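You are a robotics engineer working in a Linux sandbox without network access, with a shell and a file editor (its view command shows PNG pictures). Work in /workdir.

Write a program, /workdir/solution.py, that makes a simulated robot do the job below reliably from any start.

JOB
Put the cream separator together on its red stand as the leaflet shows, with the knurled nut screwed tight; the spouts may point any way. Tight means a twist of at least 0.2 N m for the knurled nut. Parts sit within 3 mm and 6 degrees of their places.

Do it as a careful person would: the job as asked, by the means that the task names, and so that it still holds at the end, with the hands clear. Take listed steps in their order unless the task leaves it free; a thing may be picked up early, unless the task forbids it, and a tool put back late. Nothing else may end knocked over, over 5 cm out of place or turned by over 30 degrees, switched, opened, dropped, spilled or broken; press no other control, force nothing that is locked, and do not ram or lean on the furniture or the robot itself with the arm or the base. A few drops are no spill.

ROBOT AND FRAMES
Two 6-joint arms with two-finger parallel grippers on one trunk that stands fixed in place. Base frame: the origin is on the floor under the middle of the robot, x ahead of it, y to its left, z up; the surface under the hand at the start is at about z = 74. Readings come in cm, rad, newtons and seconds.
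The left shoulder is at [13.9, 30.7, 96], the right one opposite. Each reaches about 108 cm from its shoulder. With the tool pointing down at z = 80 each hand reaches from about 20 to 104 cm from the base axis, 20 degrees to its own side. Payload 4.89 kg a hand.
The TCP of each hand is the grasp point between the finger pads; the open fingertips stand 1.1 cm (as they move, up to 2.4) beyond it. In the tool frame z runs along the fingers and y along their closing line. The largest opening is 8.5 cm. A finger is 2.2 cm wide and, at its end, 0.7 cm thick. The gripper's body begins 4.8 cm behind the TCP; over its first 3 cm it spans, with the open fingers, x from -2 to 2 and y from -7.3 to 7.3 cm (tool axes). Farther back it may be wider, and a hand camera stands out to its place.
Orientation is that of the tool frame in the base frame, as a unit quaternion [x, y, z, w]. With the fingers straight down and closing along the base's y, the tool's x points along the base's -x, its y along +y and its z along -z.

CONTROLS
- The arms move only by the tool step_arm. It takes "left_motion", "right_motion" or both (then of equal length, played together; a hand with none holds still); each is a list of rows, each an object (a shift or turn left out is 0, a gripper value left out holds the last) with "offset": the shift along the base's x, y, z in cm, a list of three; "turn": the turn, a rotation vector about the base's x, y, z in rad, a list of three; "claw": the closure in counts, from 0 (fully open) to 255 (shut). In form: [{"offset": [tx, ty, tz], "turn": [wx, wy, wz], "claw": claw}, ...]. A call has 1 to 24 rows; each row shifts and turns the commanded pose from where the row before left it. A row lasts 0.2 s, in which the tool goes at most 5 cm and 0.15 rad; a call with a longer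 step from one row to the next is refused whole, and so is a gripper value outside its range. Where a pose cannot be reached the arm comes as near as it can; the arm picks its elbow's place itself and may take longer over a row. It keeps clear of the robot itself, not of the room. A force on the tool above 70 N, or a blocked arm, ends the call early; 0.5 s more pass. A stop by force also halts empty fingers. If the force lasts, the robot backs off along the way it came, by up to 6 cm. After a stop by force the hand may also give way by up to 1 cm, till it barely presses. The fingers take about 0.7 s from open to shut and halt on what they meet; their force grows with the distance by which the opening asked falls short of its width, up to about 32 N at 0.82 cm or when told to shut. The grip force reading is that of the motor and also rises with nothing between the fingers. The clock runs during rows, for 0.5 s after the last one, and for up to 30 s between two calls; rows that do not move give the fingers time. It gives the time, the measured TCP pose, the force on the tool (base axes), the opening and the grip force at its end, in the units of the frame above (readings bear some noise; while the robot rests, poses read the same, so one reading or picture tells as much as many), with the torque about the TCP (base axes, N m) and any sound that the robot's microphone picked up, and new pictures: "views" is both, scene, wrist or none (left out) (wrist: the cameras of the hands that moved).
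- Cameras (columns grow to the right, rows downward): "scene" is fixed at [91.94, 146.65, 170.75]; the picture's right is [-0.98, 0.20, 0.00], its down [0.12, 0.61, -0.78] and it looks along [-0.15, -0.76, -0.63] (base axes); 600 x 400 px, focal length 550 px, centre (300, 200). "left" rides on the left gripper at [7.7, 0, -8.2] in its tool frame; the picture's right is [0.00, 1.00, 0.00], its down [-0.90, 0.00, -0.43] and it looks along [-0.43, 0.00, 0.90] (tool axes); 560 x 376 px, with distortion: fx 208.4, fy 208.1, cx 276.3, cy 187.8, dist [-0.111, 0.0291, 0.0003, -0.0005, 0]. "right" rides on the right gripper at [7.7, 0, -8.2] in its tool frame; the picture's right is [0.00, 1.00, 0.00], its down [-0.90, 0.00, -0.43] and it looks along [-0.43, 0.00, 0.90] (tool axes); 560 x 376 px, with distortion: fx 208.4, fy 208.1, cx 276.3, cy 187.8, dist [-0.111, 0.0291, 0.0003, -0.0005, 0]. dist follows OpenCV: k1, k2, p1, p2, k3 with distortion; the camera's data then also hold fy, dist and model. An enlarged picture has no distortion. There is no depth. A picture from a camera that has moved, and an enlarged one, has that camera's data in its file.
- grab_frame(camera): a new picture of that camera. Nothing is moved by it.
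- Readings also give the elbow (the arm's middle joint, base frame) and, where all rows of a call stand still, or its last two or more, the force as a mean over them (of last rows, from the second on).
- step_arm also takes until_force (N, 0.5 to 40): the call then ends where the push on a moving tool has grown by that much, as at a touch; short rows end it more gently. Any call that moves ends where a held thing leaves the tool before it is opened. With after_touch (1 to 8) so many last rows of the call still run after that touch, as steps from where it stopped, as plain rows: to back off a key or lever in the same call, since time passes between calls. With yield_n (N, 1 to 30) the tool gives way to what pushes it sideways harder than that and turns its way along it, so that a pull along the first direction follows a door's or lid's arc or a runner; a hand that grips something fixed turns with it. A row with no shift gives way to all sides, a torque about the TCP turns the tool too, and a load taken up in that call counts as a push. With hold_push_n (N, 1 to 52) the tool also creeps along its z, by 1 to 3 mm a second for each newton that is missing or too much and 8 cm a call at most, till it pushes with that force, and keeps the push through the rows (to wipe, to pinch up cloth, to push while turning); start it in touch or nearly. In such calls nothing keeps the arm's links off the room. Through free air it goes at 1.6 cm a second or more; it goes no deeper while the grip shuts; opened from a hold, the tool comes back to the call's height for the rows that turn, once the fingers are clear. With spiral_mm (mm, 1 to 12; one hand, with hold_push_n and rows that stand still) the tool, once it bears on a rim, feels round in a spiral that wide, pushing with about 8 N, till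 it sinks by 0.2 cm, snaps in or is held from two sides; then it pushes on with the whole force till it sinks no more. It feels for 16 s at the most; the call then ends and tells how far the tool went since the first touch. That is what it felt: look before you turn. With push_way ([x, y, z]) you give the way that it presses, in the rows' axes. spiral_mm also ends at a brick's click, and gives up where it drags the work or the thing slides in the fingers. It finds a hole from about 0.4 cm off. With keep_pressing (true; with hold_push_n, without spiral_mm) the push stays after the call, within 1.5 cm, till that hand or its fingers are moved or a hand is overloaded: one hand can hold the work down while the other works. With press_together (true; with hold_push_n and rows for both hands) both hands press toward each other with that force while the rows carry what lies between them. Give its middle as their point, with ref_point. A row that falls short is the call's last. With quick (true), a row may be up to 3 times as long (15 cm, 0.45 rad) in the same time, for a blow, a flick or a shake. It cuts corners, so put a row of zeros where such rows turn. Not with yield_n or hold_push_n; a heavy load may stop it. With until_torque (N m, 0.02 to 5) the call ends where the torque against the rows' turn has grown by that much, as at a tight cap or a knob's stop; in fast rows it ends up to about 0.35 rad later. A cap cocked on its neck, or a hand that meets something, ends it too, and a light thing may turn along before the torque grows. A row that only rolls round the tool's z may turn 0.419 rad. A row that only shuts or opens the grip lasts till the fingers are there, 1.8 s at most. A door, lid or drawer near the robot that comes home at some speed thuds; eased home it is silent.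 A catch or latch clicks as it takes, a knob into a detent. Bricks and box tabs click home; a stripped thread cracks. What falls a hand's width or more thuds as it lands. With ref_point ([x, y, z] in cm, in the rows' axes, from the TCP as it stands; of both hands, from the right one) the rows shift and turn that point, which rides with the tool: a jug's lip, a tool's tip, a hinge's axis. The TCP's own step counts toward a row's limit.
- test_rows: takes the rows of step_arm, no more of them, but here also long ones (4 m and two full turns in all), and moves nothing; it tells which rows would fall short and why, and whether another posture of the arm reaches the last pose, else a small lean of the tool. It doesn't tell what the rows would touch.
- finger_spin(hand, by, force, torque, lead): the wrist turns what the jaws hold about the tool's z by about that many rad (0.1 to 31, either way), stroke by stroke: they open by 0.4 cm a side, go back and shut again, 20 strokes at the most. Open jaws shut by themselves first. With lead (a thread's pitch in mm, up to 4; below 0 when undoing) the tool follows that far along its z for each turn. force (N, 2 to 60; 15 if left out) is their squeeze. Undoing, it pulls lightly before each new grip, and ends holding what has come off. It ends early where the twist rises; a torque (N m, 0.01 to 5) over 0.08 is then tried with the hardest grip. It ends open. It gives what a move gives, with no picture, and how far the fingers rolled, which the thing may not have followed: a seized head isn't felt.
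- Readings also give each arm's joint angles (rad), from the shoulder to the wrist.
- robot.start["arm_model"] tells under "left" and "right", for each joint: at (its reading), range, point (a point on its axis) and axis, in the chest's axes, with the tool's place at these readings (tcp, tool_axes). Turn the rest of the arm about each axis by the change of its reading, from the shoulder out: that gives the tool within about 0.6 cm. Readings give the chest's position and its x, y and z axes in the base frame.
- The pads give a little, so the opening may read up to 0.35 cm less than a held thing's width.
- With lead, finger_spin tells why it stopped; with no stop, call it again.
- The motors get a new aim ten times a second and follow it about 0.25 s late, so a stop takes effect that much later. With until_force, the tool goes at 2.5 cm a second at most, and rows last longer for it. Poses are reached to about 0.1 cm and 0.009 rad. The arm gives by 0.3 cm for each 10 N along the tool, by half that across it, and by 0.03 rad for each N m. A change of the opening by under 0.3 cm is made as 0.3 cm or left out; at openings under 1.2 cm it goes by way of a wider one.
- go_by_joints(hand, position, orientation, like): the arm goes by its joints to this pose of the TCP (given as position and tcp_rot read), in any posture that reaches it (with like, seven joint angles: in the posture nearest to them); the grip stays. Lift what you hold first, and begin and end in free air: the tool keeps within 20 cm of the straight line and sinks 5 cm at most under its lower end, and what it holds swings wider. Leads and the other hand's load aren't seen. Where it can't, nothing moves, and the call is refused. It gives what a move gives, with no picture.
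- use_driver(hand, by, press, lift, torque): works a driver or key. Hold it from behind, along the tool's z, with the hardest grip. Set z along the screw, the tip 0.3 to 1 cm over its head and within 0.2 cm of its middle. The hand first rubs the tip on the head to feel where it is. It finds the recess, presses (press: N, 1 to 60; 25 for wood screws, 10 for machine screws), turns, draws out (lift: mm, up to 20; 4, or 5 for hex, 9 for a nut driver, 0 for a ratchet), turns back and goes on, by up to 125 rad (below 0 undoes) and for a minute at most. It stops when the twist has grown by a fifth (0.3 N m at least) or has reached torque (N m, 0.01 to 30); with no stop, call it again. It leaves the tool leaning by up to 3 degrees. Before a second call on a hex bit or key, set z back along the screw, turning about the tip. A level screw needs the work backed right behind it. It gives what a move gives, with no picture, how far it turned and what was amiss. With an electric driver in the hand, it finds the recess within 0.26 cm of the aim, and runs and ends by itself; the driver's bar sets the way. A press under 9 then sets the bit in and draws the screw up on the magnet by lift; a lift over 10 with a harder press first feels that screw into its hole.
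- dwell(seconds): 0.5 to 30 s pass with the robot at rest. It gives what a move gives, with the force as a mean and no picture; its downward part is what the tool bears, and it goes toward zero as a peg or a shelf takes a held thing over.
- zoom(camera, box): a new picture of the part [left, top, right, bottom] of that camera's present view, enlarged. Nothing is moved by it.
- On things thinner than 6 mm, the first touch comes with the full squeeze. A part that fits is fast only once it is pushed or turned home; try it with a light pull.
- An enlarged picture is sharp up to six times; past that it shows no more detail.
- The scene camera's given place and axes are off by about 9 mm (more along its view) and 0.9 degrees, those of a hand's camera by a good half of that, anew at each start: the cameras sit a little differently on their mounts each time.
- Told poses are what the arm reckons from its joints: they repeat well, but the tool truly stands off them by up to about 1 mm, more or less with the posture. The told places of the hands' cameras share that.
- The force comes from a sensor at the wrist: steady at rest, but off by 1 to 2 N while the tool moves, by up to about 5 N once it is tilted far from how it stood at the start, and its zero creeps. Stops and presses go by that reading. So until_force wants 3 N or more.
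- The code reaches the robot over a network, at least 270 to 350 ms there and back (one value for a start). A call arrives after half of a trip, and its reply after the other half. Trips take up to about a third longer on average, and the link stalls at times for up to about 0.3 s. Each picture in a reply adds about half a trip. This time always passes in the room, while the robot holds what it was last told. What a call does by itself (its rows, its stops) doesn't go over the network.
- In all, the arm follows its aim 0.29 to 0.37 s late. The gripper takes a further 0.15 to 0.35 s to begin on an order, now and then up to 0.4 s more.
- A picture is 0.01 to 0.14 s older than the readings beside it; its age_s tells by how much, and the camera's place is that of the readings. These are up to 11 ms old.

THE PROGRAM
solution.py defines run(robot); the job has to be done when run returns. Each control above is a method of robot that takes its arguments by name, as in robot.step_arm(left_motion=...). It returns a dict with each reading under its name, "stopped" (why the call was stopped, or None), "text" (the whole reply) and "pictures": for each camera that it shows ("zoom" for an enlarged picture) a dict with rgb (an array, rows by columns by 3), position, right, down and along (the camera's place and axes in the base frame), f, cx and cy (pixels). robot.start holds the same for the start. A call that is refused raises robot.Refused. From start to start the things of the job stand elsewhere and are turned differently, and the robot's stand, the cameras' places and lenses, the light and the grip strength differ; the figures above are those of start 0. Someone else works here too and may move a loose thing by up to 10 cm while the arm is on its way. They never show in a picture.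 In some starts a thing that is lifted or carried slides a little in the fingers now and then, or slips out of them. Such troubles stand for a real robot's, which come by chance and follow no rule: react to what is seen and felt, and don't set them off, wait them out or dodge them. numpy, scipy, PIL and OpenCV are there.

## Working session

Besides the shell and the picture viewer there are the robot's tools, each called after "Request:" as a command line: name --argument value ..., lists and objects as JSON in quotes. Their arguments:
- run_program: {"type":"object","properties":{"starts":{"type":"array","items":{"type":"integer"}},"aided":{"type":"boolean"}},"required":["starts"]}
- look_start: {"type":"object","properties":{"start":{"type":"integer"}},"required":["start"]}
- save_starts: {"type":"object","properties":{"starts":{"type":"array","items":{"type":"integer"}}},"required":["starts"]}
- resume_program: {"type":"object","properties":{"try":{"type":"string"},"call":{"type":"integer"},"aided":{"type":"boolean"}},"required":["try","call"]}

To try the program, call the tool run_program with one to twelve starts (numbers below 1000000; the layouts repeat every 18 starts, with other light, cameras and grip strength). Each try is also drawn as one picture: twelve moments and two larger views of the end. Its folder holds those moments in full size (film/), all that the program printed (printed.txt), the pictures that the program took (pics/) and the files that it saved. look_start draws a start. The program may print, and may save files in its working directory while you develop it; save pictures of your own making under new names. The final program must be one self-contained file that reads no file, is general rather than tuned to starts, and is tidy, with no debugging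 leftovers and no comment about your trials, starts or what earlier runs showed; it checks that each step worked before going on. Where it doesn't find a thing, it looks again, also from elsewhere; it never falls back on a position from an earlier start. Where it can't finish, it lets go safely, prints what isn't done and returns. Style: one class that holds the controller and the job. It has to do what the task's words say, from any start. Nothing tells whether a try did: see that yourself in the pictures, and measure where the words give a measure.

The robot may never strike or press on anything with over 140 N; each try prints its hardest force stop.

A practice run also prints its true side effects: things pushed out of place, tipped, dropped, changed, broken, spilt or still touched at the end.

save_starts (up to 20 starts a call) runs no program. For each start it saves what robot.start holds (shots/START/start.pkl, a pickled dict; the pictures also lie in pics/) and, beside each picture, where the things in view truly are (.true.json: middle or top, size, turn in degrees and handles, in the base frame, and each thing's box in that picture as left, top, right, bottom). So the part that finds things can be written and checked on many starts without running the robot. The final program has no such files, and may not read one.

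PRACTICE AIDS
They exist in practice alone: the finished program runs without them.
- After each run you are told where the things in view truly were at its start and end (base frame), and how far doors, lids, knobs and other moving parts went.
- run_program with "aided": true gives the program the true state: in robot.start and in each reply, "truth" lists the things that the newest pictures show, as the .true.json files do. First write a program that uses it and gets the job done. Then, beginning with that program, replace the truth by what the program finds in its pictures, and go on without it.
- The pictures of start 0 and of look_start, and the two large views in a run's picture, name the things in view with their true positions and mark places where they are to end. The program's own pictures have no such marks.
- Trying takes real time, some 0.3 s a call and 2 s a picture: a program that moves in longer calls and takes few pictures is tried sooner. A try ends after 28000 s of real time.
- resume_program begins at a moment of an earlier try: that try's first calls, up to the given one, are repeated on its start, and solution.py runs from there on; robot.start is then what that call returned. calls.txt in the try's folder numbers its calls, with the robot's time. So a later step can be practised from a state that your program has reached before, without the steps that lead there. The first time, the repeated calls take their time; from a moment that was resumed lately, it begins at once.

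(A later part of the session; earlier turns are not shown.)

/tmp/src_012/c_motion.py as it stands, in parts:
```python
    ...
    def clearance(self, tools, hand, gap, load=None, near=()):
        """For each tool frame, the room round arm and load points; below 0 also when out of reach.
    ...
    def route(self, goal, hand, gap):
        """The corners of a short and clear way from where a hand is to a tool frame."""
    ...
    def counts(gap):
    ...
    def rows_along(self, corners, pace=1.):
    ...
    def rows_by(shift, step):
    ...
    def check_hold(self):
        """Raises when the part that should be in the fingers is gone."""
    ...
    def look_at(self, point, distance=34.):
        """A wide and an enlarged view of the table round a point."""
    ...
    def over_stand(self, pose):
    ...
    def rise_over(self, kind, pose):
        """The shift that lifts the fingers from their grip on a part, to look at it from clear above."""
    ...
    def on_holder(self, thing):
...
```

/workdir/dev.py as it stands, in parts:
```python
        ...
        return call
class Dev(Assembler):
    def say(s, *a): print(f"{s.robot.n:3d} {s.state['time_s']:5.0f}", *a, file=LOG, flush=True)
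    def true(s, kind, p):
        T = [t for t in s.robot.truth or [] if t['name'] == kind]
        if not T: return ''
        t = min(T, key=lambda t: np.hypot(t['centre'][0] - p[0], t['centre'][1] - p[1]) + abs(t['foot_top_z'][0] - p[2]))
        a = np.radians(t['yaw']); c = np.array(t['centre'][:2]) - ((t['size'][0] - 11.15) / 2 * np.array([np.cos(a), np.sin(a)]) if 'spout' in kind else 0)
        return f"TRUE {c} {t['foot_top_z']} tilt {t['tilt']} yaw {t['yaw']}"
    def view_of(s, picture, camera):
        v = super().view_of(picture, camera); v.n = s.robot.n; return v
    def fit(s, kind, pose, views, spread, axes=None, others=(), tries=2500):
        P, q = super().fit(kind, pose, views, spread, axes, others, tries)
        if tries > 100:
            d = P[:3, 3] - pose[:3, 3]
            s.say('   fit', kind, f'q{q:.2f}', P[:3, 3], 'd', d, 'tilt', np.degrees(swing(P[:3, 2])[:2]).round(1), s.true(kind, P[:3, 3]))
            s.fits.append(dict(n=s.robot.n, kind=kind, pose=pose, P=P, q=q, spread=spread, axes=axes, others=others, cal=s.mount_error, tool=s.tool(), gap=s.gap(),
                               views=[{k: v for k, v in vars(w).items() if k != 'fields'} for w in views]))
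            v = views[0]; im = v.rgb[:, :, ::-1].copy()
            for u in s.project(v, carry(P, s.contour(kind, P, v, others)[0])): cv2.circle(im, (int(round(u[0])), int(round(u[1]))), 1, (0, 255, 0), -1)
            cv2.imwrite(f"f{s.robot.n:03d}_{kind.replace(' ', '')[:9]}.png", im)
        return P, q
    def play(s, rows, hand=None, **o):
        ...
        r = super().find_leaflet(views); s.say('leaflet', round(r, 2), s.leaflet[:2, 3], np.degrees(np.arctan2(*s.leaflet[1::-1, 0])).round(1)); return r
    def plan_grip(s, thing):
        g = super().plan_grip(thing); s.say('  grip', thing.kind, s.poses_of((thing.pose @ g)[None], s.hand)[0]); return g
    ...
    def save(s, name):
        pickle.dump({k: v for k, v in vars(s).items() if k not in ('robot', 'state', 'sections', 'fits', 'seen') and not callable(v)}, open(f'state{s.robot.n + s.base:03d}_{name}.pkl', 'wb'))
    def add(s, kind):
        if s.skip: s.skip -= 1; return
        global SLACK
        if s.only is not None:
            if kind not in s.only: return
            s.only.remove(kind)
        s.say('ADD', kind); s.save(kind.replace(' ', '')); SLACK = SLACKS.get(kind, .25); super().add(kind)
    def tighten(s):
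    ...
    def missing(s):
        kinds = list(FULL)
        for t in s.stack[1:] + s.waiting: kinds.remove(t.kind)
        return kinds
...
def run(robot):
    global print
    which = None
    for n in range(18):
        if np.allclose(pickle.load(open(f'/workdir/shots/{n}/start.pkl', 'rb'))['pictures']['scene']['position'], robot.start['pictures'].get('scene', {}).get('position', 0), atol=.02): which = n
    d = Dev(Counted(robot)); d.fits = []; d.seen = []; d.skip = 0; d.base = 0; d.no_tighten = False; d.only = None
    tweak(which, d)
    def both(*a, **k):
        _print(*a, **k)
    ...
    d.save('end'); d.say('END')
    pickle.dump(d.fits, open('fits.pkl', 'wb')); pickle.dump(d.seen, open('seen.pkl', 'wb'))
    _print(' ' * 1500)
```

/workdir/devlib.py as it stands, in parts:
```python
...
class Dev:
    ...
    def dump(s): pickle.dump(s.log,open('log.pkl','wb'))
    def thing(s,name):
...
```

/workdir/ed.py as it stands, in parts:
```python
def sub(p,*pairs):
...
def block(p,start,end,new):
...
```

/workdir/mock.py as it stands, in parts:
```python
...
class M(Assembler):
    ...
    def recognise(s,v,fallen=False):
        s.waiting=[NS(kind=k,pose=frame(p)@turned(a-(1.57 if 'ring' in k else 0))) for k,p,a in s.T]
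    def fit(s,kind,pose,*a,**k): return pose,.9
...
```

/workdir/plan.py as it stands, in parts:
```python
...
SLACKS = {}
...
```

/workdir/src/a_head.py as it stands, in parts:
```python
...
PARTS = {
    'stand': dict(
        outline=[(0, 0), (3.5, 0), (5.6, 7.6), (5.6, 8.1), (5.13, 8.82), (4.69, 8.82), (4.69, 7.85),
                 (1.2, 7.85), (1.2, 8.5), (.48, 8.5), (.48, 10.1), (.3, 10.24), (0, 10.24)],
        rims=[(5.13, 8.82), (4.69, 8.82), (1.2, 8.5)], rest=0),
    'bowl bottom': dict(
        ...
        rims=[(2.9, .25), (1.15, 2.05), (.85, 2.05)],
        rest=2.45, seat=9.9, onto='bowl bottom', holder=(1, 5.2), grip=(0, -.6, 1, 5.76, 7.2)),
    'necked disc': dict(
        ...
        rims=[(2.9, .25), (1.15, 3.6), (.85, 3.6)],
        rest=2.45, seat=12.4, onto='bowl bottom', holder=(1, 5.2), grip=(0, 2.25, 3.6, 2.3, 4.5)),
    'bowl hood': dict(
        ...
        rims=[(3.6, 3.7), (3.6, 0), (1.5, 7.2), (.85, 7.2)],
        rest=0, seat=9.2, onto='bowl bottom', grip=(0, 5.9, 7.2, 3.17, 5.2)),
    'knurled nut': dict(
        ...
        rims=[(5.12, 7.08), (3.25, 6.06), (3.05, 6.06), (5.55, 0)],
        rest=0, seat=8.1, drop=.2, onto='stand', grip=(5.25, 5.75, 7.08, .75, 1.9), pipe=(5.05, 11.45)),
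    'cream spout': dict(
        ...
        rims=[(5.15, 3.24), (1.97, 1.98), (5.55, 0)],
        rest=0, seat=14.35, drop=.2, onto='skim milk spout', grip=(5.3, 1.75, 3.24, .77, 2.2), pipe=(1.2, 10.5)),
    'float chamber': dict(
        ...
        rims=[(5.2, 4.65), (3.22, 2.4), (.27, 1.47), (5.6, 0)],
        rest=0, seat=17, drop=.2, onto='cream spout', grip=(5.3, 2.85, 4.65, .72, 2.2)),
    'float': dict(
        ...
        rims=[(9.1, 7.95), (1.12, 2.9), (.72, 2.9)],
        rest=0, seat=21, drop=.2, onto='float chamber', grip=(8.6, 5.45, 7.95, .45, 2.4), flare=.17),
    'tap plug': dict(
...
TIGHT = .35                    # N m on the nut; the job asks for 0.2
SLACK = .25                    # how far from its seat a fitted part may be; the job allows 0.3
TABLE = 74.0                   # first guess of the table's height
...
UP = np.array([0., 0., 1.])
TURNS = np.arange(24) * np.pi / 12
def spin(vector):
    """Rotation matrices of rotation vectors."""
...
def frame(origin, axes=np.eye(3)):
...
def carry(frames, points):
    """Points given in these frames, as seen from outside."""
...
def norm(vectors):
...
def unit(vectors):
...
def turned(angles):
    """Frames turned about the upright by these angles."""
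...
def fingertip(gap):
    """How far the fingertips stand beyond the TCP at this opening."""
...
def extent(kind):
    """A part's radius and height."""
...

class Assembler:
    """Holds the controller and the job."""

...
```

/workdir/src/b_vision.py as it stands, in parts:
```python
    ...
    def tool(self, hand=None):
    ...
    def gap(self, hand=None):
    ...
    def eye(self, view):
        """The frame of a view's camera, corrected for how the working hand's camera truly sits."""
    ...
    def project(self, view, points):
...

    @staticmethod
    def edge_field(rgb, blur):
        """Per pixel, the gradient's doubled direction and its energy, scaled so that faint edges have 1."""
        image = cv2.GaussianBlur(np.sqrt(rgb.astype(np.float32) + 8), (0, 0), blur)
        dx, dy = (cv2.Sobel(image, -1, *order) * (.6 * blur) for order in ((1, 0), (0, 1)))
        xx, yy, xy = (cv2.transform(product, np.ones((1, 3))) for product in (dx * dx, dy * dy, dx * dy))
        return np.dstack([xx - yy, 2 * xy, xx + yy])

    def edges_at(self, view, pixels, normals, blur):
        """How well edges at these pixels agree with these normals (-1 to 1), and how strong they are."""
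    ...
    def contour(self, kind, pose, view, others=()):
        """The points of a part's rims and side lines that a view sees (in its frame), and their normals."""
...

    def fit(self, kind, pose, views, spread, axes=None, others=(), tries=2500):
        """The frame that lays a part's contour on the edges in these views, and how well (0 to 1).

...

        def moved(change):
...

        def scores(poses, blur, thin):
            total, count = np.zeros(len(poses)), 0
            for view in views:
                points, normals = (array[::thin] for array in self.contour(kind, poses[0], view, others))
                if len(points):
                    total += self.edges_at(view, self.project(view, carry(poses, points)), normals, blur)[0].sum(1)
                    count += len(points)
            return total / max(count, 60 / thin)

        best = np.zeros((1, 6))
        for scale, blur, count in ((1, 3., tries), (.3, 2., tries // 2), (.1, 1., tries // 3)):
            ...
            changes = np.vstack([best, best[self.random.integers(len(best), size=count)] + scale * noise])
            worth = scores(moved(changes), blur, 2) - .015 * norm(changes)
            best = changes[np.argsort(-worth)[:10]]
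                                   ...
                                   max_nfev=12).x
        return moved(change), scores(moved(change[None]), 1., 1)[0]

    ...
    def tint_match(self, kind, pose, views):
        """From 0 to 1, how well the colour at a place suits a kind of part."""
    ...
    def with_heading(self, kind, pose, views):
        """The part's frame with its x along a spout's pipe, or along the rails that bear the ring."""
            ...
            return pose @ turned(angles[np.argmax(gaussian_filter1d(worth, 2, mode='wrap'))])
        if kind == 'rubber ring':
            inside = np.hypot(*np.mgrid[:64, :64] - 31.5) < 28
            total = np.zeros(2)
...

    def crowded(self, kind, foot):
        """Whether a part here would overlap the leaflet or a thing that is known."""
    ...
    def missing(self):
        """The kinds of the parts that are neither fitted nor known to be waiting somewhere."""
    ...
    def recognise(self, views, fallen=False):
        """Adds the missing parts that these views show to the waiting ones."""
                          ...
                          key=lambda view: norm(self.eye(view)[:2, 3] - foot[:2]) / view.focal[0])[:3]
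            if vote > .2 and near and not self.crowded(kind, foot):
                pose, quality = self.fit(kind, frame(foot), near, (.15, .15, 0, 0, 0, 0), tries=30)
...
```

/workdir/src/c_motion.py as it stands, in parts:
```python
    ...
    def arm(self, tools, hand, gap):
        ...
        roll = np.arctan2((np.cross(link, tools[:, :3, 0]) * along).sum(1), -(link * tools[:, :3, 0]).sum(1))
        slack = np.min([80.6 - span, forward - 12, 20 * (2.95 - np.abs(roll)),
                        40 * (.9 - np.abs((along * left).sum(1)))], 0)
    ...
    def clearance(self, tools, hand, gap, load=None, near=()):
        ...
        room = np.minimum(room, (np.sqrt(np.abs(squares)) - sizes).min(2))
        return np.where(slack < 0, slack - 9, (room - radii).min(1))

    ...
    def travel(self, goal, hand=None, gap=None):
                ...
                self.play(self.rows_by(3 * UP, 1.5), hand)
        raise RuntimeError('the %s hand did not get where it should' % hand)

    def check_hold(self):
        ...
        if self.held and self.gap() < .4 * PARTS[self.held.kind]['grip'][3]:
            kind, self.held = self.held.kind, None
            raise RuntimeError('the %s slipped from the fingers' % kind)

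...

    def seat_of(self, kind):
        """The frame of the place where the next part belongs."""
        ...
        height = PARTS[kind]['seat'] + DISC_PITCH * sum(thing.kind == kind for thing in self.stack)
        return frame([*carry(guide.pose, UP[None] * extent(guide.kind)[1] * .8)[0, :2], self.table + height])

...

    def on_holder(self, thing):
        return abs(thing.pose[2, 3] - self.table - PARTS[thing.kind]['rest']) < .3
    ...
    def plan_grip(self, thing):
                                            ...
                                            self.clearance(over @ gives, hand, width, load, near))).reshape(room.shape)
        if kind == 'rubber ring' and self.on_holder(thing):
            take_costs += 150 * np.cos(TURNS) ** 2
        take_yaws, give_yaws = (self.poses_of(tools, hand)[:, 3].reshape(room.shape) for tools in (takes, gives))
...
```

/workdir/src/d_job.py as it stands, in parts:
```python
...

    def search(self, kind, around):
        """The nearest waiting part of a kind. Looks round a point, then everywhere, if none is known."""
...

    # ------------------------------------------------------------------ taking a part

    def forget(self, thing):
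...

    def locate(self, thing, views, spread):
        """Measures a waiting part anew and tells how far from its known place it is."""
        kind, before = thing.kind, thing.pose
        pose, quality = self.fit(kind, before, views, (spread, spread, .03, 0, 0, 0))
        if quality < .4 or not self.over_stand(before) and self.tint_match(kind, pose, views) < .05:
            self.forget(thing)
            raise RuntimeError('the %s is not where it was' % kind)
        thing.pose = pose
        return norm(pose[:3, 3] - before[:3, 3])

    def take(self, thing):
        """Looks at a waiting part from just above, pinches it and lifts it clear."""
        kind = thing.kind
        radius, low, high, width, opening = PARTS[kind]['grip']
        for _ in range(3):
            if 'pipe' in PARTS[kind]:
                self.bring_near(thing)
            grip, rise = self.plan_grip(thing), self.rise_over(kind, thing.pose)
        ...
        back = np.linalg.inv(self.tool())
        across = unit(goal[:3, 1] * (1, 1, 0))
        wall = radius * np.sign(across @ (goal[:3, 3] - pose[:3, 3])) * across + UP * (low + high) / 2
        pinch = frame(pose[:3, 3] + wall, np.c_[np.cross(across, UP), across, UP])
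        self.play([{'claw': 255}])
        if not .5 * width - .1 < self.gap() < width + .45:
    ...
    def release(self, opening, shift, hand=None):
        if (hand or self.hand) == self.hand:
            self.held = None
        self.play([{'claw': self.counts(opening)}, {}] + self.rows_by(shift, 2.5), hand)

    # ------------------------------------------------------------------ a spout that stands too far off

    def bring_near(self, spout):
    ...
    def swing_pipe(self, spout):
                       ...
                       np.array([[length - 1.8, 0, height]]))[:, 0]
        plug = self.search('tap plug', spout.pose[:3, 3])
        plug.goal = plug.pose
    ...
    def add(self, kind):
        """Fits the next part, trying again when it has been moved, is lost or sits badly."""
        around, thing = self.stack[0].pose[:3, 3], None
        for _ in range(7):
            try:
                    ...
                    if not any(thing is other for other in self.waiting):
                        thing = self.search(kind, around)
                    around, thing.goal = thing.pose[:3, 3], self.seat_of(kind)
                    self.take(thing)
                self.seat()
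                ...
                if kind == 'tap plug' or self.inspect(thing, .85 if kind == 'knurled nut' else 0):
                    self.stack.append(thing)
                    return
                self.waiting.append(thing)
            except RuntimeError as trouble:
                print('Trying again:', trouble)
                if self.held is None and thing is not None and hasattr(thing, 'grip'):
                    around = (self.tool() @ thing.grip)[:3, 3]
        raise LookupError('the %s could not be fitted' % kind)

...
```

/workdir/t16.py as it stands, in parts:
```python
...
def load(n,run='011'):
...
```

View /workdir/runs/013_start21/film.png

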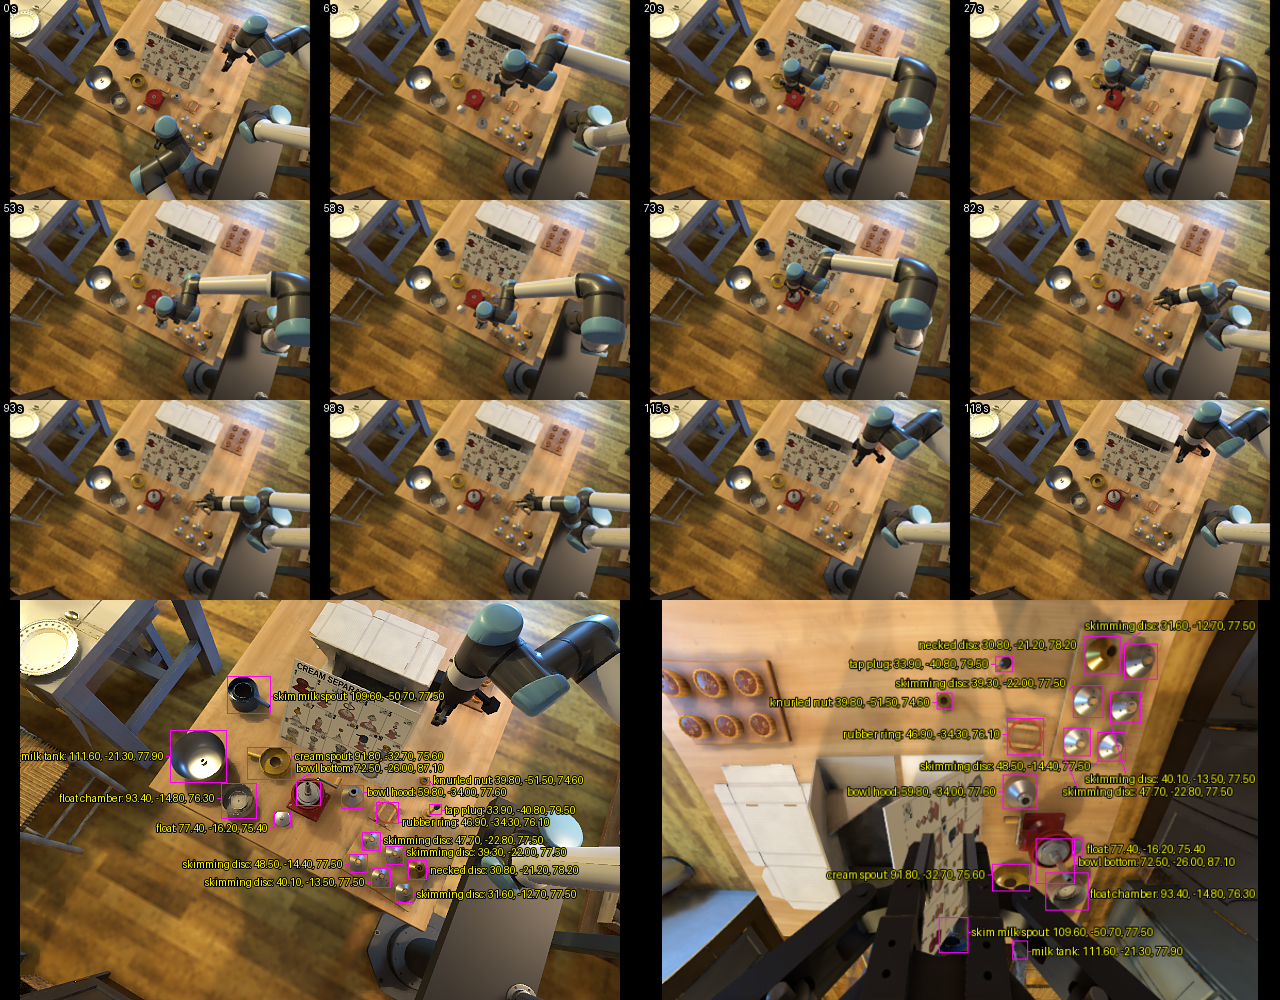

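```bash
cd /workdir && cat > /tmp/e.py <<'EOF'
import sys; sys.path.insert(0,'/workdir')
from ed import *
H,D,V,C='src/a_head.py','src/d_job.py','src/b_vision.py','src/c_motion.py'
sub(H,"rims=[(5.13, 8.82), (4.69, 8.82), (1.2, 8.5)], rest=0)","rims=[(5.095, 8.79), (4.66, 8.79), (1.19, 8.47)], rest=0)",
 "seat=14.35, drop=.2","seat=14.5, drop=.1","rest=0, seat=21, drop=.2","rest=0, seat=21.08, drop=.12","rest=0, seat=17, drop=.2","rest=0, seat=17.03, drop=.12",
 "seat=8.1, drop=.2","seat=8.12, drop=.18","seat=9.9,","seat=9.95,","seat=12.4,","seat=12.45,","seat=9.2,","seat=9.15,",
 "SLACK = .25 ","SLACK = .22 ",
 "        self.held = None\n","        self.held = None\n        self.lost_at = {}\n        self.empty_places = []\n        self.unreached = []\n",
 "class Assembler:",'''def lowest(kind, pose):
    """The height of a part's lowest point."""
    radii, heights = np.transpose(PARTS[kind]['outline'])
    return pose[2, 3] + np.min(heights * pose[2, 2] - radii * norm(pose[:2, 2]))


class Assembler:''')
sub(V,'''        def scores(poses, blur, thin):
            total, count = np.zeros(len(poses)), 0
            for view in views:
                points, normals = (array[::thin] for array in self.contour(kind, poses[0], view, others))
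                if len(points):
                    total += self.edges_at(view, self.project(view, carry(poses, points)), normals, blur)[0].sum(1)
                    count += len(points)
            return total / max(count, 60 / thin)

''','',
"scores(moved(changes), blur, 2) -","self.agreement(kind, moved(changes), views, blur, 2, others) -",
"scores(moved(change[None]), 1., 1)[0]","self.agreement(kind, moved(change[None]), views, 1., 1, others)[0]",
"    def fit(self, kind,",'''    def agreement(self, kind, poses, views, blur, thin, others=()):
        """From -1 to 1, how well a part's contour lies on edges, for frames near the first one."""
        total, count = np.zeros(len(poses)), 0
        for view in views:
            points, normals = (array[::thin] for array in self.contour(kind, poses[0], view, others))
            if len(points):
                total += self.edges_at(view, self.project(view, carry(poses, points)), normals, blur)[0].sum(1)
                count += len(points)
        return total / max(count, 60 / thin)

    def fit(self, kind,''',
"        if kind == 'rubber ring':\n            inside","        if kind == 'rubber ring' and self.at_rest(kind, pose):\n            inside",
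"            if vote > .2 and near and not self.crowded(kind, foot):",
"            known_empty = any(norm(foot - place) < 1.5 for place in self.empty_places)\n            if vote > .2 and near and not known_empty and not self.crowded(kind, foot):")
open(V,'a').write('''
    def spot_fallen(self, kind, around, views):
        """Adds a part to the waiting ones if the views show it near a point, however it is tilted."""
        spots = np.array(sorted(itertools.product(np.arange(-10, 10.1, .5), repeat=2), key=lambda spot: np.hypot(*spot)))
        spots = spots[norm(spots) < 11] + around[:2]
        known = np.array([thing.pose[:2, 3] for thing in self.stack + self.waiting])
        spots = spots[norm(spots[:, None] - known).min(1) > 2.5]
        middle, guesses = UP * extent(kind)[1] / 2, []
        for index, lift in itertools.product(range(400), (0, 1.2, 2.4) if 'holder' in PARTS[kind] else (0,)):
            pose = frame(np.zeros(3), spin(2.4 * index * UP) @ spin([0, np.arccos(1 - index / 200), 0])) @ frame(-middle)
            poses = frame(np.c_[spots, np.full(len(spots), self.table + lift - lowest(kind, pose))]) @ pose
            worth = self.agreement(kind, poses, views, 2., 4)
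            guesses.append((worth.max(), poses[worth.argmax()]))
        guesses.sort(key=lambda guess: -guess[0])
        fits = [self.fit(kind, pose, views, (.3, .3, .5, .1, .1, 0), tries=900) for _, pose in guesses[:15]]
        pose, quality = max(fits, key=lambda fit: fit[1])
        if quality > .5 and lowest(kind, pose) > self.table - .5:
            self.waiting.append(SimpleNamespace(kind=kind, pose=self.with_heading(kind, pose, views)))
''')
sub(C,"slack = np.min([80.6 - span, forward - 12, 20","slack = np.min([80.6 - span, forward - np.interp(upward, (0, 10), (20, 12)), 20",
"        return np.where(slack < 0, slack - 9, (room - radii).min(1))",
"""        for goal in self.unreached:
            slack[norm(carry(tools, np.eye(3) * -12) - carry(goal, np.eye(3) * -12)).max(1) < 3] = -1
        return np.where(slack < 0, slack - 9, (room - radii).min(1))""",
"""        raise RuntimeError('the %s hand did not get where it should' % hand)""",
"""        self.unreached.append(goal)
        raise RuntimeError('the %s hand did not get where it should' % hand)""",
"""            kind, self.held = self.held.kind, None
            raise RuntimeError('the %s slipped from the fingers' % kind)""",
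"""            thing, self.held = self.held, None
            place = (self.tool() @ thing.grip)[:3, 3]
            back = (thing.pose[:3, 3] - place) * (1, 1, 0)
            self.lost_at[thing.kind] = place + unit(back) * min(norm(back) / 2, 5)
            raise RuntimeError('the %s slipped from the fingers' % thing.kind)""",
"""        return frame([*carry(guide.pose, UP[None] * extent(guide.kind)[1] * .8)[0, :2], self.table + height])""",
"""        place = carry(guide.pose, UP[None] * extent(guide.kind)[1] * .8)[0, :2]
        if extent(kind)[0] > 5:     # the wide parts have play, which must not add up
            place = (place + self.stack[0].pose[:2, 3]) / 2
        return frame([*place, self.table + height])""",
"""            take_costs += 150 * np.cos(TURNS) ** 2""",
"""            rest = min((holder[:2] for holder in self.holders), key=lambda place: norm(thing.pose[:2, 3] - place))
            walls = thing.pose[:2, 3] + radius * np.sign(grips[:, :2, 1:2].swapaxes(1, 2) @ grips[:, :2, 3:])[:, 0] * takes[:, :2, 1]
            take_costs += 12 * np.square((walls - rest) @ thing.pose[:2, 1]).reshape(room.shape)""",
"if kind == 'rubber ring' and self.on_holder(thing):","if kind == 'rubber ring' and self.at_rest(kind, thing.pose):")
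block(C,"    def on_holder(self, thing):","    def plan_grip(",'''    def at_rest(self, kind, pose):
        """Whether a part stands upright and as high as it does while it waits for its turn."""
        return abs(pose[2, 3] - self.table - PARTS[kind]['rest']) < .3 and pose[2, 2] > np.cos(.08)

    def ways_to_take(self, thing):
        """Tool frames in a waiting part's frame, by tilt and by turn; their tilts; and the room they have."""
        kind, pose = thing.kind, thing.pose
        radius, low, high, width, opening = PARTS[kind]['grip']
        flare = PARTS[kind].get('flare', 0)
        if pose[2, 2] < .6:
            tilts = (-.6, -.8, -1, -1.2, .6, .8, 1, 1.2)
        elif kind == 'rubber ring':
            tilts = (-.8, .8)
        else:
            tilts = (0, -.2, -.4, -.6, -.8, .2, .4) + ((-.95, .6, .8) if radius else ())
        grips, tilts = self.grips(radius, low, high, width, tilts, flare)
        level = np.arctan2(pose[2, 1], pose[2, 0]) if pose[2, 2] < np.cos(.05) else 0
        tools = pose @ (turned(TURNS + level)[None] @ grips[:, None]).reshape(-1, 4, 4)
        if not self.at_rest(kind, pose):
            tips = carry(tools, np.array([(side, 0, fingertip(width)) for side in (1.1, -1.1)]))[..., 2].min(1)
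            tools[:, 2, 3] += np.maximum(lowest(kind, pose) + .05 - tips, 0)
        near = [thing] + (self.stack if self.over_stand(pose) else [])
        room = np.minimum(self.clearance(tools, self.hand, opening, near=near),
                          self.clearance(frame(self.rise_over(kind, pose)) @ tools, self.hand, opening))
        room[np.abs(np.abs(tools[:, 2, 1]) - flare) > .08] = -9
        return np.linalg.inv(pose) @ tools, tilts, room.reshape(len(tilts), -1)

''')
block(D,"    def search(self, kind, around):","    # ------------------------------------------------------------------ taking",'''    def search(self, kind):
        """The nearest waiting part of a kind. If one is missing, looks where it was lost, then everywhere."""
        around = np.r_[self.lost_at.get(kind, self.stack[0].pose[:3, 3])[:2], self.table]
        places = [(36, -24, 0), (36, 2, 0), (5, -28, 0), (-28, -22, 0), (-35, 0, 0)]
        views = []
        for point in (around, around + (-5, 6, 0), around + (-5, -6, 0), *carry(self.leaflet, np.array(places, float))):
            if kind in self.missing():
                views += self.look_at(point, 22 if len(views) < 6 else 27)
                self.recognise(views[-4:], fallen=True)
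            if kind in self.missing() and len(views) == 6:
                self.spot_fallen(kind, around, views[1::2])
        known = [thing for thing in self.waiting if thing.kind == kind]
        if not known:
            raise LookupError('the %s is nowhere to be seen' % kind)
        return min(known, key=lambda thing: norm(thing.pose[:2, 3] - self.stack[0].pose[:2, 3]) -
                   99 * (not self.at_rest(kind, thing.pose)))

''')
block(D,"    def locate(self, thing, views, spread):","    def take(",'''    def locate(self, thing, views, spread):
        """Measures a waiting part anew and tells how far from its known place it is."""
        kind, before = thing.kind, thing.pose
        pose, quality = self.fit(kind, before, views, (spread, spread, .03, 0, 0, 0))
        if quality < .6 or not self.at_rest(kind, before):
            askew, better = self.fit(kind, before, views, (spread, spread, .4, .12, .12, 0), tries=9000)
            if better > max(quality + .05, .55):
                pose, quality = askew, better
        if quality < .4 or not self.over_stand(before) and self.tint_match(kind, pose, views) < .05:
            self.forget(thing)
            self.lost_at.setdefault(kind, before[:3, 3])
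            self.empty_places.append(before[:3, 3])
            raise RuntimeError('the %s is not where it was' % kind)
        thing.pose = pose
        return norm(pose[:3, 3] - before[:3, 3]) + 8 * norm(pose[:3, 2] - before[:3, 2])

''')
sub(D,'''        across = unit(goal[:3, 1] * (1, 1, 0))
        wall = radius * np.sign(across @ (goal[:3, 3] - pose[:3, 3])) * across + UP * (low + high) / 2
        pinch = frame(pose[:3, 3] + wall, np.c_[np.cross(across, UP), across, UP])
''','''        pinch = pose @ self.pinch_of(kind, grip[None])[0]
''',
"        radius, low, high, width, opening = PARTS[kind]['grip']\n        for _ in range(3):\n            if 'pipe'","        width, opening = PARTS[kind]['grip'][3:]\n        for _ in range(3):\n            if 'pipe'",
"self.search('tap plug', spout.pose[:3, 3])","self.search('tap plug')",
"        around, thing = self.stack[0].pose[:3, 3], None\n","        thing = None\n",
"thing = self.search(kind, around)\n                    around, thing.goal = thing.pose[:3, 3], self.seat_of(kind)\n","thing = self.search(kind)\n                    thing.goal = self.seat_of(kind)\n",
'''                if self.held is None and thing is not None and hasattr(thing, 'grip'):
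                    around = (self.tool() @ thing.grip)[:3, 3]
''','',
"                    self.stack.append(thing)\n                    return\n","                    self.stack.append(thing)\n                    self.empty_places.clear()\n                    return\n",
"            self.lost_at.setdefault(kind, before[:3, 3])\n","            if not self.empty_places:\n                self.lost_at[kind] = before[:3, 3]\n")
sub(C,"""            walls = thing.pose[:2, 3] + radius * np.sign(grips[:, :2, 1:2].swapaxes(1, 2) @ grips[:, :2, 3:])[:, 0] * takes[:, :2, 1]
""","""            walls = (thing.pose @ self.pinch_of(kind, grips))[:, :2, 3]
""","    def seat_of(self, kind):",'''    @staticmethod
    def pinch_of(kind, grips):
        """For tool frames in a part's frame: frames in the middle of the pinch, with y along the closing line."""
        radius, low, high, _, _ = PARTS[kind]['grip']
        across = unit(grips[:, :3, 1] * (1, 1, 0))
        side = np.sign((across * grips[:, :3, 3]).sum(1, keepdims=True))
        return frame(radius * side * across + UP * (low + high) / 2) @ turned(np.arctan2(-across[:, 0], across[:, 1]))

    def seat_of(self, kind):''')
sub('dev.py',"    def add(s, kind):",'''    def spot_fallen(s, kind, around, views):
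        t = time.time(); n = len(s.waiting); s.save('fallen'); s.fallen.append((s.robot.n, kind, around, [{k: v for k, v in vars(w).items() if k != 'fields'} for w in views], s.robot.truth))
        s.quiet = True; super().spot_fallen(kind, around, views); s.quiet = False
        P = s.waiting[-1].pose if len(s.waiting) > n else None
        s.say('FALLEN', kind, around, None if P is None else (carry(P, UP[None] * extent(kind)[1] / 2)[0], 'low %.2f tilt %.0f' % (lowest(kind, P), np.degrees(np.arccos(P[2, 2])))), 'best q %.2f' % s.bestq, '%.0f s' % (time.time() - t), s.true(kind, around)); s.bestq = 0
    def travel(s, goal, hand=None, gap=None):
        if s.held and s.drops.get(s.held.kind) and not hasattr(s.held, 'safe'):
            k = s.held.kind; row = s.drops[k].pop(0)
            if row is not None:
                rows = s.rows_along(s.route(goal, s.hand, s.gap()), .7)[:row + 4]; rows[min(row, len(rows) - 1)]['claw'] = s.counts(PARTS[k]['grip'][3] + .9)
                s.play(rows); s.play(s.rows_by(2 * UP, 1)); s.play([{'claw': 255}]); s.say('DROP', k, row, s.tool()[:3, 3]); s.check_hold()
            s.held.safe = True
        return super().travel(goal, hand, gap)
    def add(s, kind):''',
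"        if tries > 100:\n","        if s.quiet: s.bestq = max(s.bestq, q)\n        elif tries > 100:\n",
"class Dev(Assembler):\n","class Dev(Assembler):\n    quiet = False; bestq = 0; drops = {}; fallen = []; go_on = False\n",
"SLACK = SLACKS.get(kind, .25); super().add(kind)","SLACK = SLACKS.get(kind, .22)\n        try: super().add(kind)\n        except LookupError as e:\n            if not s.go_on: raise\n            s.say('GIVEUP', e); s.lost_at.clear(); s.empty_places.clear(); s.held = None; s.gone.append(kind); s.waiting = [t for t in s.waiting if t.kind != kind or s.at_rest(kind, t.pose)]",
"        for t in s.stack[1:] + s.waiting: kinds.remove(t.kind)","        for k in [t.kind for t in s.stack[1:] + s.waiting] + s.gone:\n            if k in kinds: kinds.remove(k)",
"d.only = None\n","d.only = None; d.gone = []\n",
"    pickle.dump(d.fits,","    pickle.dump(d.fallen, open('fallen.pkl', 'wb')); pickle.dump(d.fits,",
"    for n in range(18):\n        if np.allclose(pickle.load(open(f'/workdir/shots/{n}/start.pkl', 'rb'))","    for n in map(int, os.listdir('/workdir/shots')):\n        if np.allclose(pickle.load(open(f'/workdir/shots/{n}/start.pkl', 'rb'))")
sub('mock.py',"s.waiting=[NS(kind=k,pose=frame(p)@turned(a-(1.57 if 'ring' in k else 0))) for k,p,a in s.T]","s.waiting=[NS(kind=k,pose=frame(p)@turned(a-(1.57 if 'ring' in k else 0))) for k,p,a in s.T]")
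EOF
python3 /tmp/e.py && ./build.sh; (for n in 0 1 2 3 4 5 6 7 8; do timeout 500 python3 mock.py $n > /tmp/m$n.txt 2>&1 & sleep .7; done; wait); cut -c1-700 /tmp/m[0-8].txt; nproc
```

```text
The separator is put together.
0 t=573 calls=162 cpu=30 bowl bot y-0.7 t-0.0 r6.8|rubber r y0.8 t-0.8 r1.6|skimming y0.0 t-0.0 r3.9|skimming y0.3 t-0.0 r4.2|skimming y0.0 t-0.0 r3.8|skimming y0.3 t-0.0 r4.3|skimming y-0.3 t-0.0 r4.2|necked d y-0.3 t-0.0 r5.6|bowl hoo y0.0 t-0.0 r3.2|knurled  y0.5 t-0.0 r4.2|HOLD y0.00 t1.2 r1.0|stroke 5.9|skim mil y-2.4 t-0.8 r6.9|cream sp y-0.1 t-0.0 r5.1|float ch y-0.1 t-0.0 r4.6|float y-0.5 t-0.0 r1.6|milk tan y-0.5 t-0.0 r12.4|tap plug y-0.6 t-0.0 r9.5
The separator is put together.
1 t=577 calls=163 cpu=30 bowl bot y-0.7 t-0.0 r7.7|rubber r y0.9 t-0.8 r1.8|skimming y0.1 t-0.0 r3.9|skimming y0.1 t-0.0 r4.0|skimming y0.1 t-0.0 r3.9|skimming y0.4 t-0.0 r4.2|skimming y-0.1 t-0.0 r4.1|necked d y-0.1 t-0.0 r5.8|bowl hoo y-0.0 t-0.0 r3.9|knurled  y-0.1 t-0.0 r6.0|HOLD y0.00 t1.2 r2.0|stroke 5.9|skim mil y-2.5 t-0.8 r5.4|cream sp y0.3 t-0.0 r3.5|float ch y0.3 t-0.0 r8.0|float y-2.0 t-0.0 r0.9|milk tan y-2.1 t-0.0 r14.6|tap plug y-2.0 t-0.0 r8.6
The separator is put together.
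2 t=570 calls=163 cpu=32 bowl bot y-0.7 t-0.0 r6.9|rubber r y-2.4 t-0.8 r4.5|skimming y-0.1 t-0.0 r3.9|skimming y0.2 t-0.0 r4.2|skimming y-0.1 t-0.0 r3.8|skimming y0.2 t-0.0 r4.2|skimming y-0.3 t-0.0 r4.3|necked d y-0.3 t-0.0 r5.7|bowl hoo y-0.3 t-0.0 r4.2|knurled  y-0.3 t-0.0 r6.1|HOLD y0.00 t1.2 r2.0|stroke 5.9|skim mil y-2.5 t-0.8 r4.5|cream sp y0.3 t-0.0 r3.2|float ch y0.4 t-0.0 r3.4|float y0.9 t-0.0 r2.4|milk tan y0.8 t-0.0 r14.6|tap plug y0.8 t-0.0 r9.1
Trying again: the fingers did not close on the skim milk spout
The separator is put together.
3 t=682 calls=192 cpu=50 bowl bot y-0.2 t-0.0 r8.3|rubber r y0.2 t-0.8 r1.9|skimming y-0.9 t-0.0 r3.9|skimming y-0.6 t-0.0 r4.2|skimming y-0.9 t-0.0 r3.9|skimming y-0.6 t-0.0 r4.2|skimming y-1.2 t-0.0 r4.3|necked d y-1.2 t-0.0 r5.8|bowl hoo y-0.1 t-0.0 r1.4|knurled  y-0.0 t-0.0 r4.5|HOLD y-1.13 t1.2 r3.2|stroke 5.8|tap plug y-0.1 t-0.0 r10.9|sweep r[ 5.2  3.9  5.2  6.4  8.   8.9 10.8] t[[0.3, -0.55], [0.3, -0.55], [0.3, -0.55], [0.3, -0.55], [0.3, -0.55], [0.3, -0.55], [0.3, -0.55]] yaw[-2.6 -2.6 -2.6 -2.6 -2.6 -2.6 -2.6]|SWING ->142|DRAG r3.3 t[ 0.37 -0.46 -0.81] [113.2 -49.3]->[109.2 -42.3] wall3.0|skim mil y2.2 t-0.8 r3.0|cream sp y-0.4 t-0.0 r3.4|float ch y-0.7 t-0.0 r4.0|float y1.1 t-0.
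Trying again: the fingers did not close on the skim milk spout
The separator is put together.
4 t=672 calls=190 cpu=51 bowl bot y0.2 t-0.0 r7.3|rubber r y0.1 t-0.8 r2.1|skimming y0.7 t-0.0 r3.8|skimming y0.5 t-0.0 r4.2|skimming y0.7 t-0.0 r3.9|skimming y0.5 t-0.0 r4.2|skimming y1.0 t-0.0 r4.2|necked d y1.0 t-0.0 r5.8|bowl hoo y2.7 t-0.0 r2.9|knurled  y1.9 t-0.0 r3.0|HOLD y-1.57 t1.2 r3.2|stroke 5.8|tap plug y-0.1 t-0.0 r8.5|sweep r[3.3 2.7 2.9 3.4 4.9 7.  8.6] t[[0.22, -0.59], [0.19, -0.59], [0.19, -0.59], [0.19, -0.59], [0.22, -0.59], [0.22, -0.59], [0.22, -0.59]] yaw[-2.6 -2.6 -2.6 -2.6 -2.6 -2.6 -2.6]|SWING ->152|DRAG r2.9 t[ 0.22 -0.42 -0.88] [111.  -47.6]->[106.8 -43.3] wall2.2|skim mil y2.1 t-0.6 r2.0|cream sp y0.3 t-0.0 r3.4|float ch y0.6 t-0.0 r5.8|float y1.1 t-0.6 r1.7|milk 
The separator is put together.
5 t=565 calls=161 cpu=29 bowl bot y-1.1 t-0.0 r7.7|rubber r y0.9 t-0.8 r3.8|skimming y0.1 t-0.0 r3.9|skimming y0.3 t-0.0 r4.2|skimming y0.1 t-0.0 r3.9|skimming y0.3 t-0.0 r4.2|skimming y-0.2 t-0.0 r4.2|necked d y-0.2 t-0.0 r5.7|bowl hoo y0.2 t-0.0 r2.0|knurled  y0.2 t-0.0 r7.1|HOLD y0.00 t1.2 r2.0|stroke 5.9|skim mil y3.1 t-0.6 r7.4|cream sp y0.1 t-0.0 r3.1|float ch y-0.1 t-0.0 r3.6|float y-0.2 t-0.0 r3.6|milk tan y-0.2 t-0.0 r12.3|tap plug y-0.2 t-0.0 r9.1
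The separator is put together.
6 t=581 calls=163 cpu=35 bowl bot y-0.8 t-0.0 r9.6|rubber r y-1.6 t-0.8 r2.4|skimming y0.0 t-0.0 r3.9|skimming y0.3 t-0.0 r4.2|skimming y0.0 t-0.0 r3.9|skimming y0.3 t-0.0 r4.3|skimming y-0.3 t-0.0 r4.3|necked d y-0.3 t-0.0 r5.7|bowl hoo y-0.2 t-0.0 r4.9|knurled  y-0.2 t-0.0 r5.9|HOLD y-0.00 t1.2 r2.0|stroke 5.9|skim mil y-2.4 t-0.8 r2.1|cream sp y0.1 t-0.0 r3.6|float ch y0.1 t-0.0 r6.0|float y2.1 t-0.6 r1.9|milk tan y2.0 t-0.0 r14.2|tap plug y1.9 t-0.0 r9.9
Trying again: the fingers did not close on the skim milk spout
The separator is put together.
7 t=669 calls=189 cpu=45 bowl bot y-0.1 t-0.0 r8.0|rubber r y0.0 t-0.8 r2.7|skimming y0.8 t-0.0 r3.9|skimming y0.5 t-0.0 r4.2|skimming y0.8 t-0.0 r3.8|skimming y0.5 t-0.0 r4.2|skimming y1.0 t-0.0 r4.2|necked d y1.0 t-0.0 r5.7|bowl hoo y1.0 t-0.0 r6.2|knurled  y1.2 t-0.0 r8.8|HOLD y-1.57 t1.2 r3.8|stroke 5.8|tap plug y-0.1 t-0.0 r8.6|sweep r[2.8 1.2 3.  3.6 5.3 7.8 9.5] t[[0.22, -0.59], [0.22, -0.59], [0.22, -0.59], [0.22, -0.59], [0.26, -0.59], [0.26, -0.59], [0.26, -0.59]] yaw[-2.9 -2.9 -2.9 -2.9 -2.9 -2.9 -2.9]|SWING ->144|DRAG r3.3 t[ 0.3  -0.46 -0.84] [111.7 -48. ]->[107.4 -43.7] wall2.8|skim mil y2.0 t-0.8 r3.1|cream sp y-0.4 t-0.0 r4.1|float ch y-0.3 t-0.0 r4.5|float y0.0 t-0.0 r2.2|mi
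The separator is put together.
8 t=567 calls=160 cpu=29 bowl bot y-0.8 t-0.0 r7.4|rubber r y1.0 t-0.8 r1.4|skimming y0.0 t-0.0 r3.8|skimming y0.0 t-0.0 r3.9|skimming y0.0 t-0.0 r3.9|skimming y0.3 t-0.0 r4.3|skimming y-0.3 t-0.0 r4.2|necked d y-0.3 t-0.0 r5.7|bowl hoo y-0.3 t-0.0 r3.8|knurled  y-0.4 t-0.0 r8.3|HOLD y-0.00 t1.2 r2.0|stroke 5.9|skim mil y-2.6 t-0.8 r4.9|cream sp y0.5 t-0.0 r3.9|float ch y0.7 t-0.0 r9.7|float y1.9 t-0.6 r0.8|milk tan y2.0 t-0.0 r13.8|tap plug y2.1 t-0.0 r8.5
2
```

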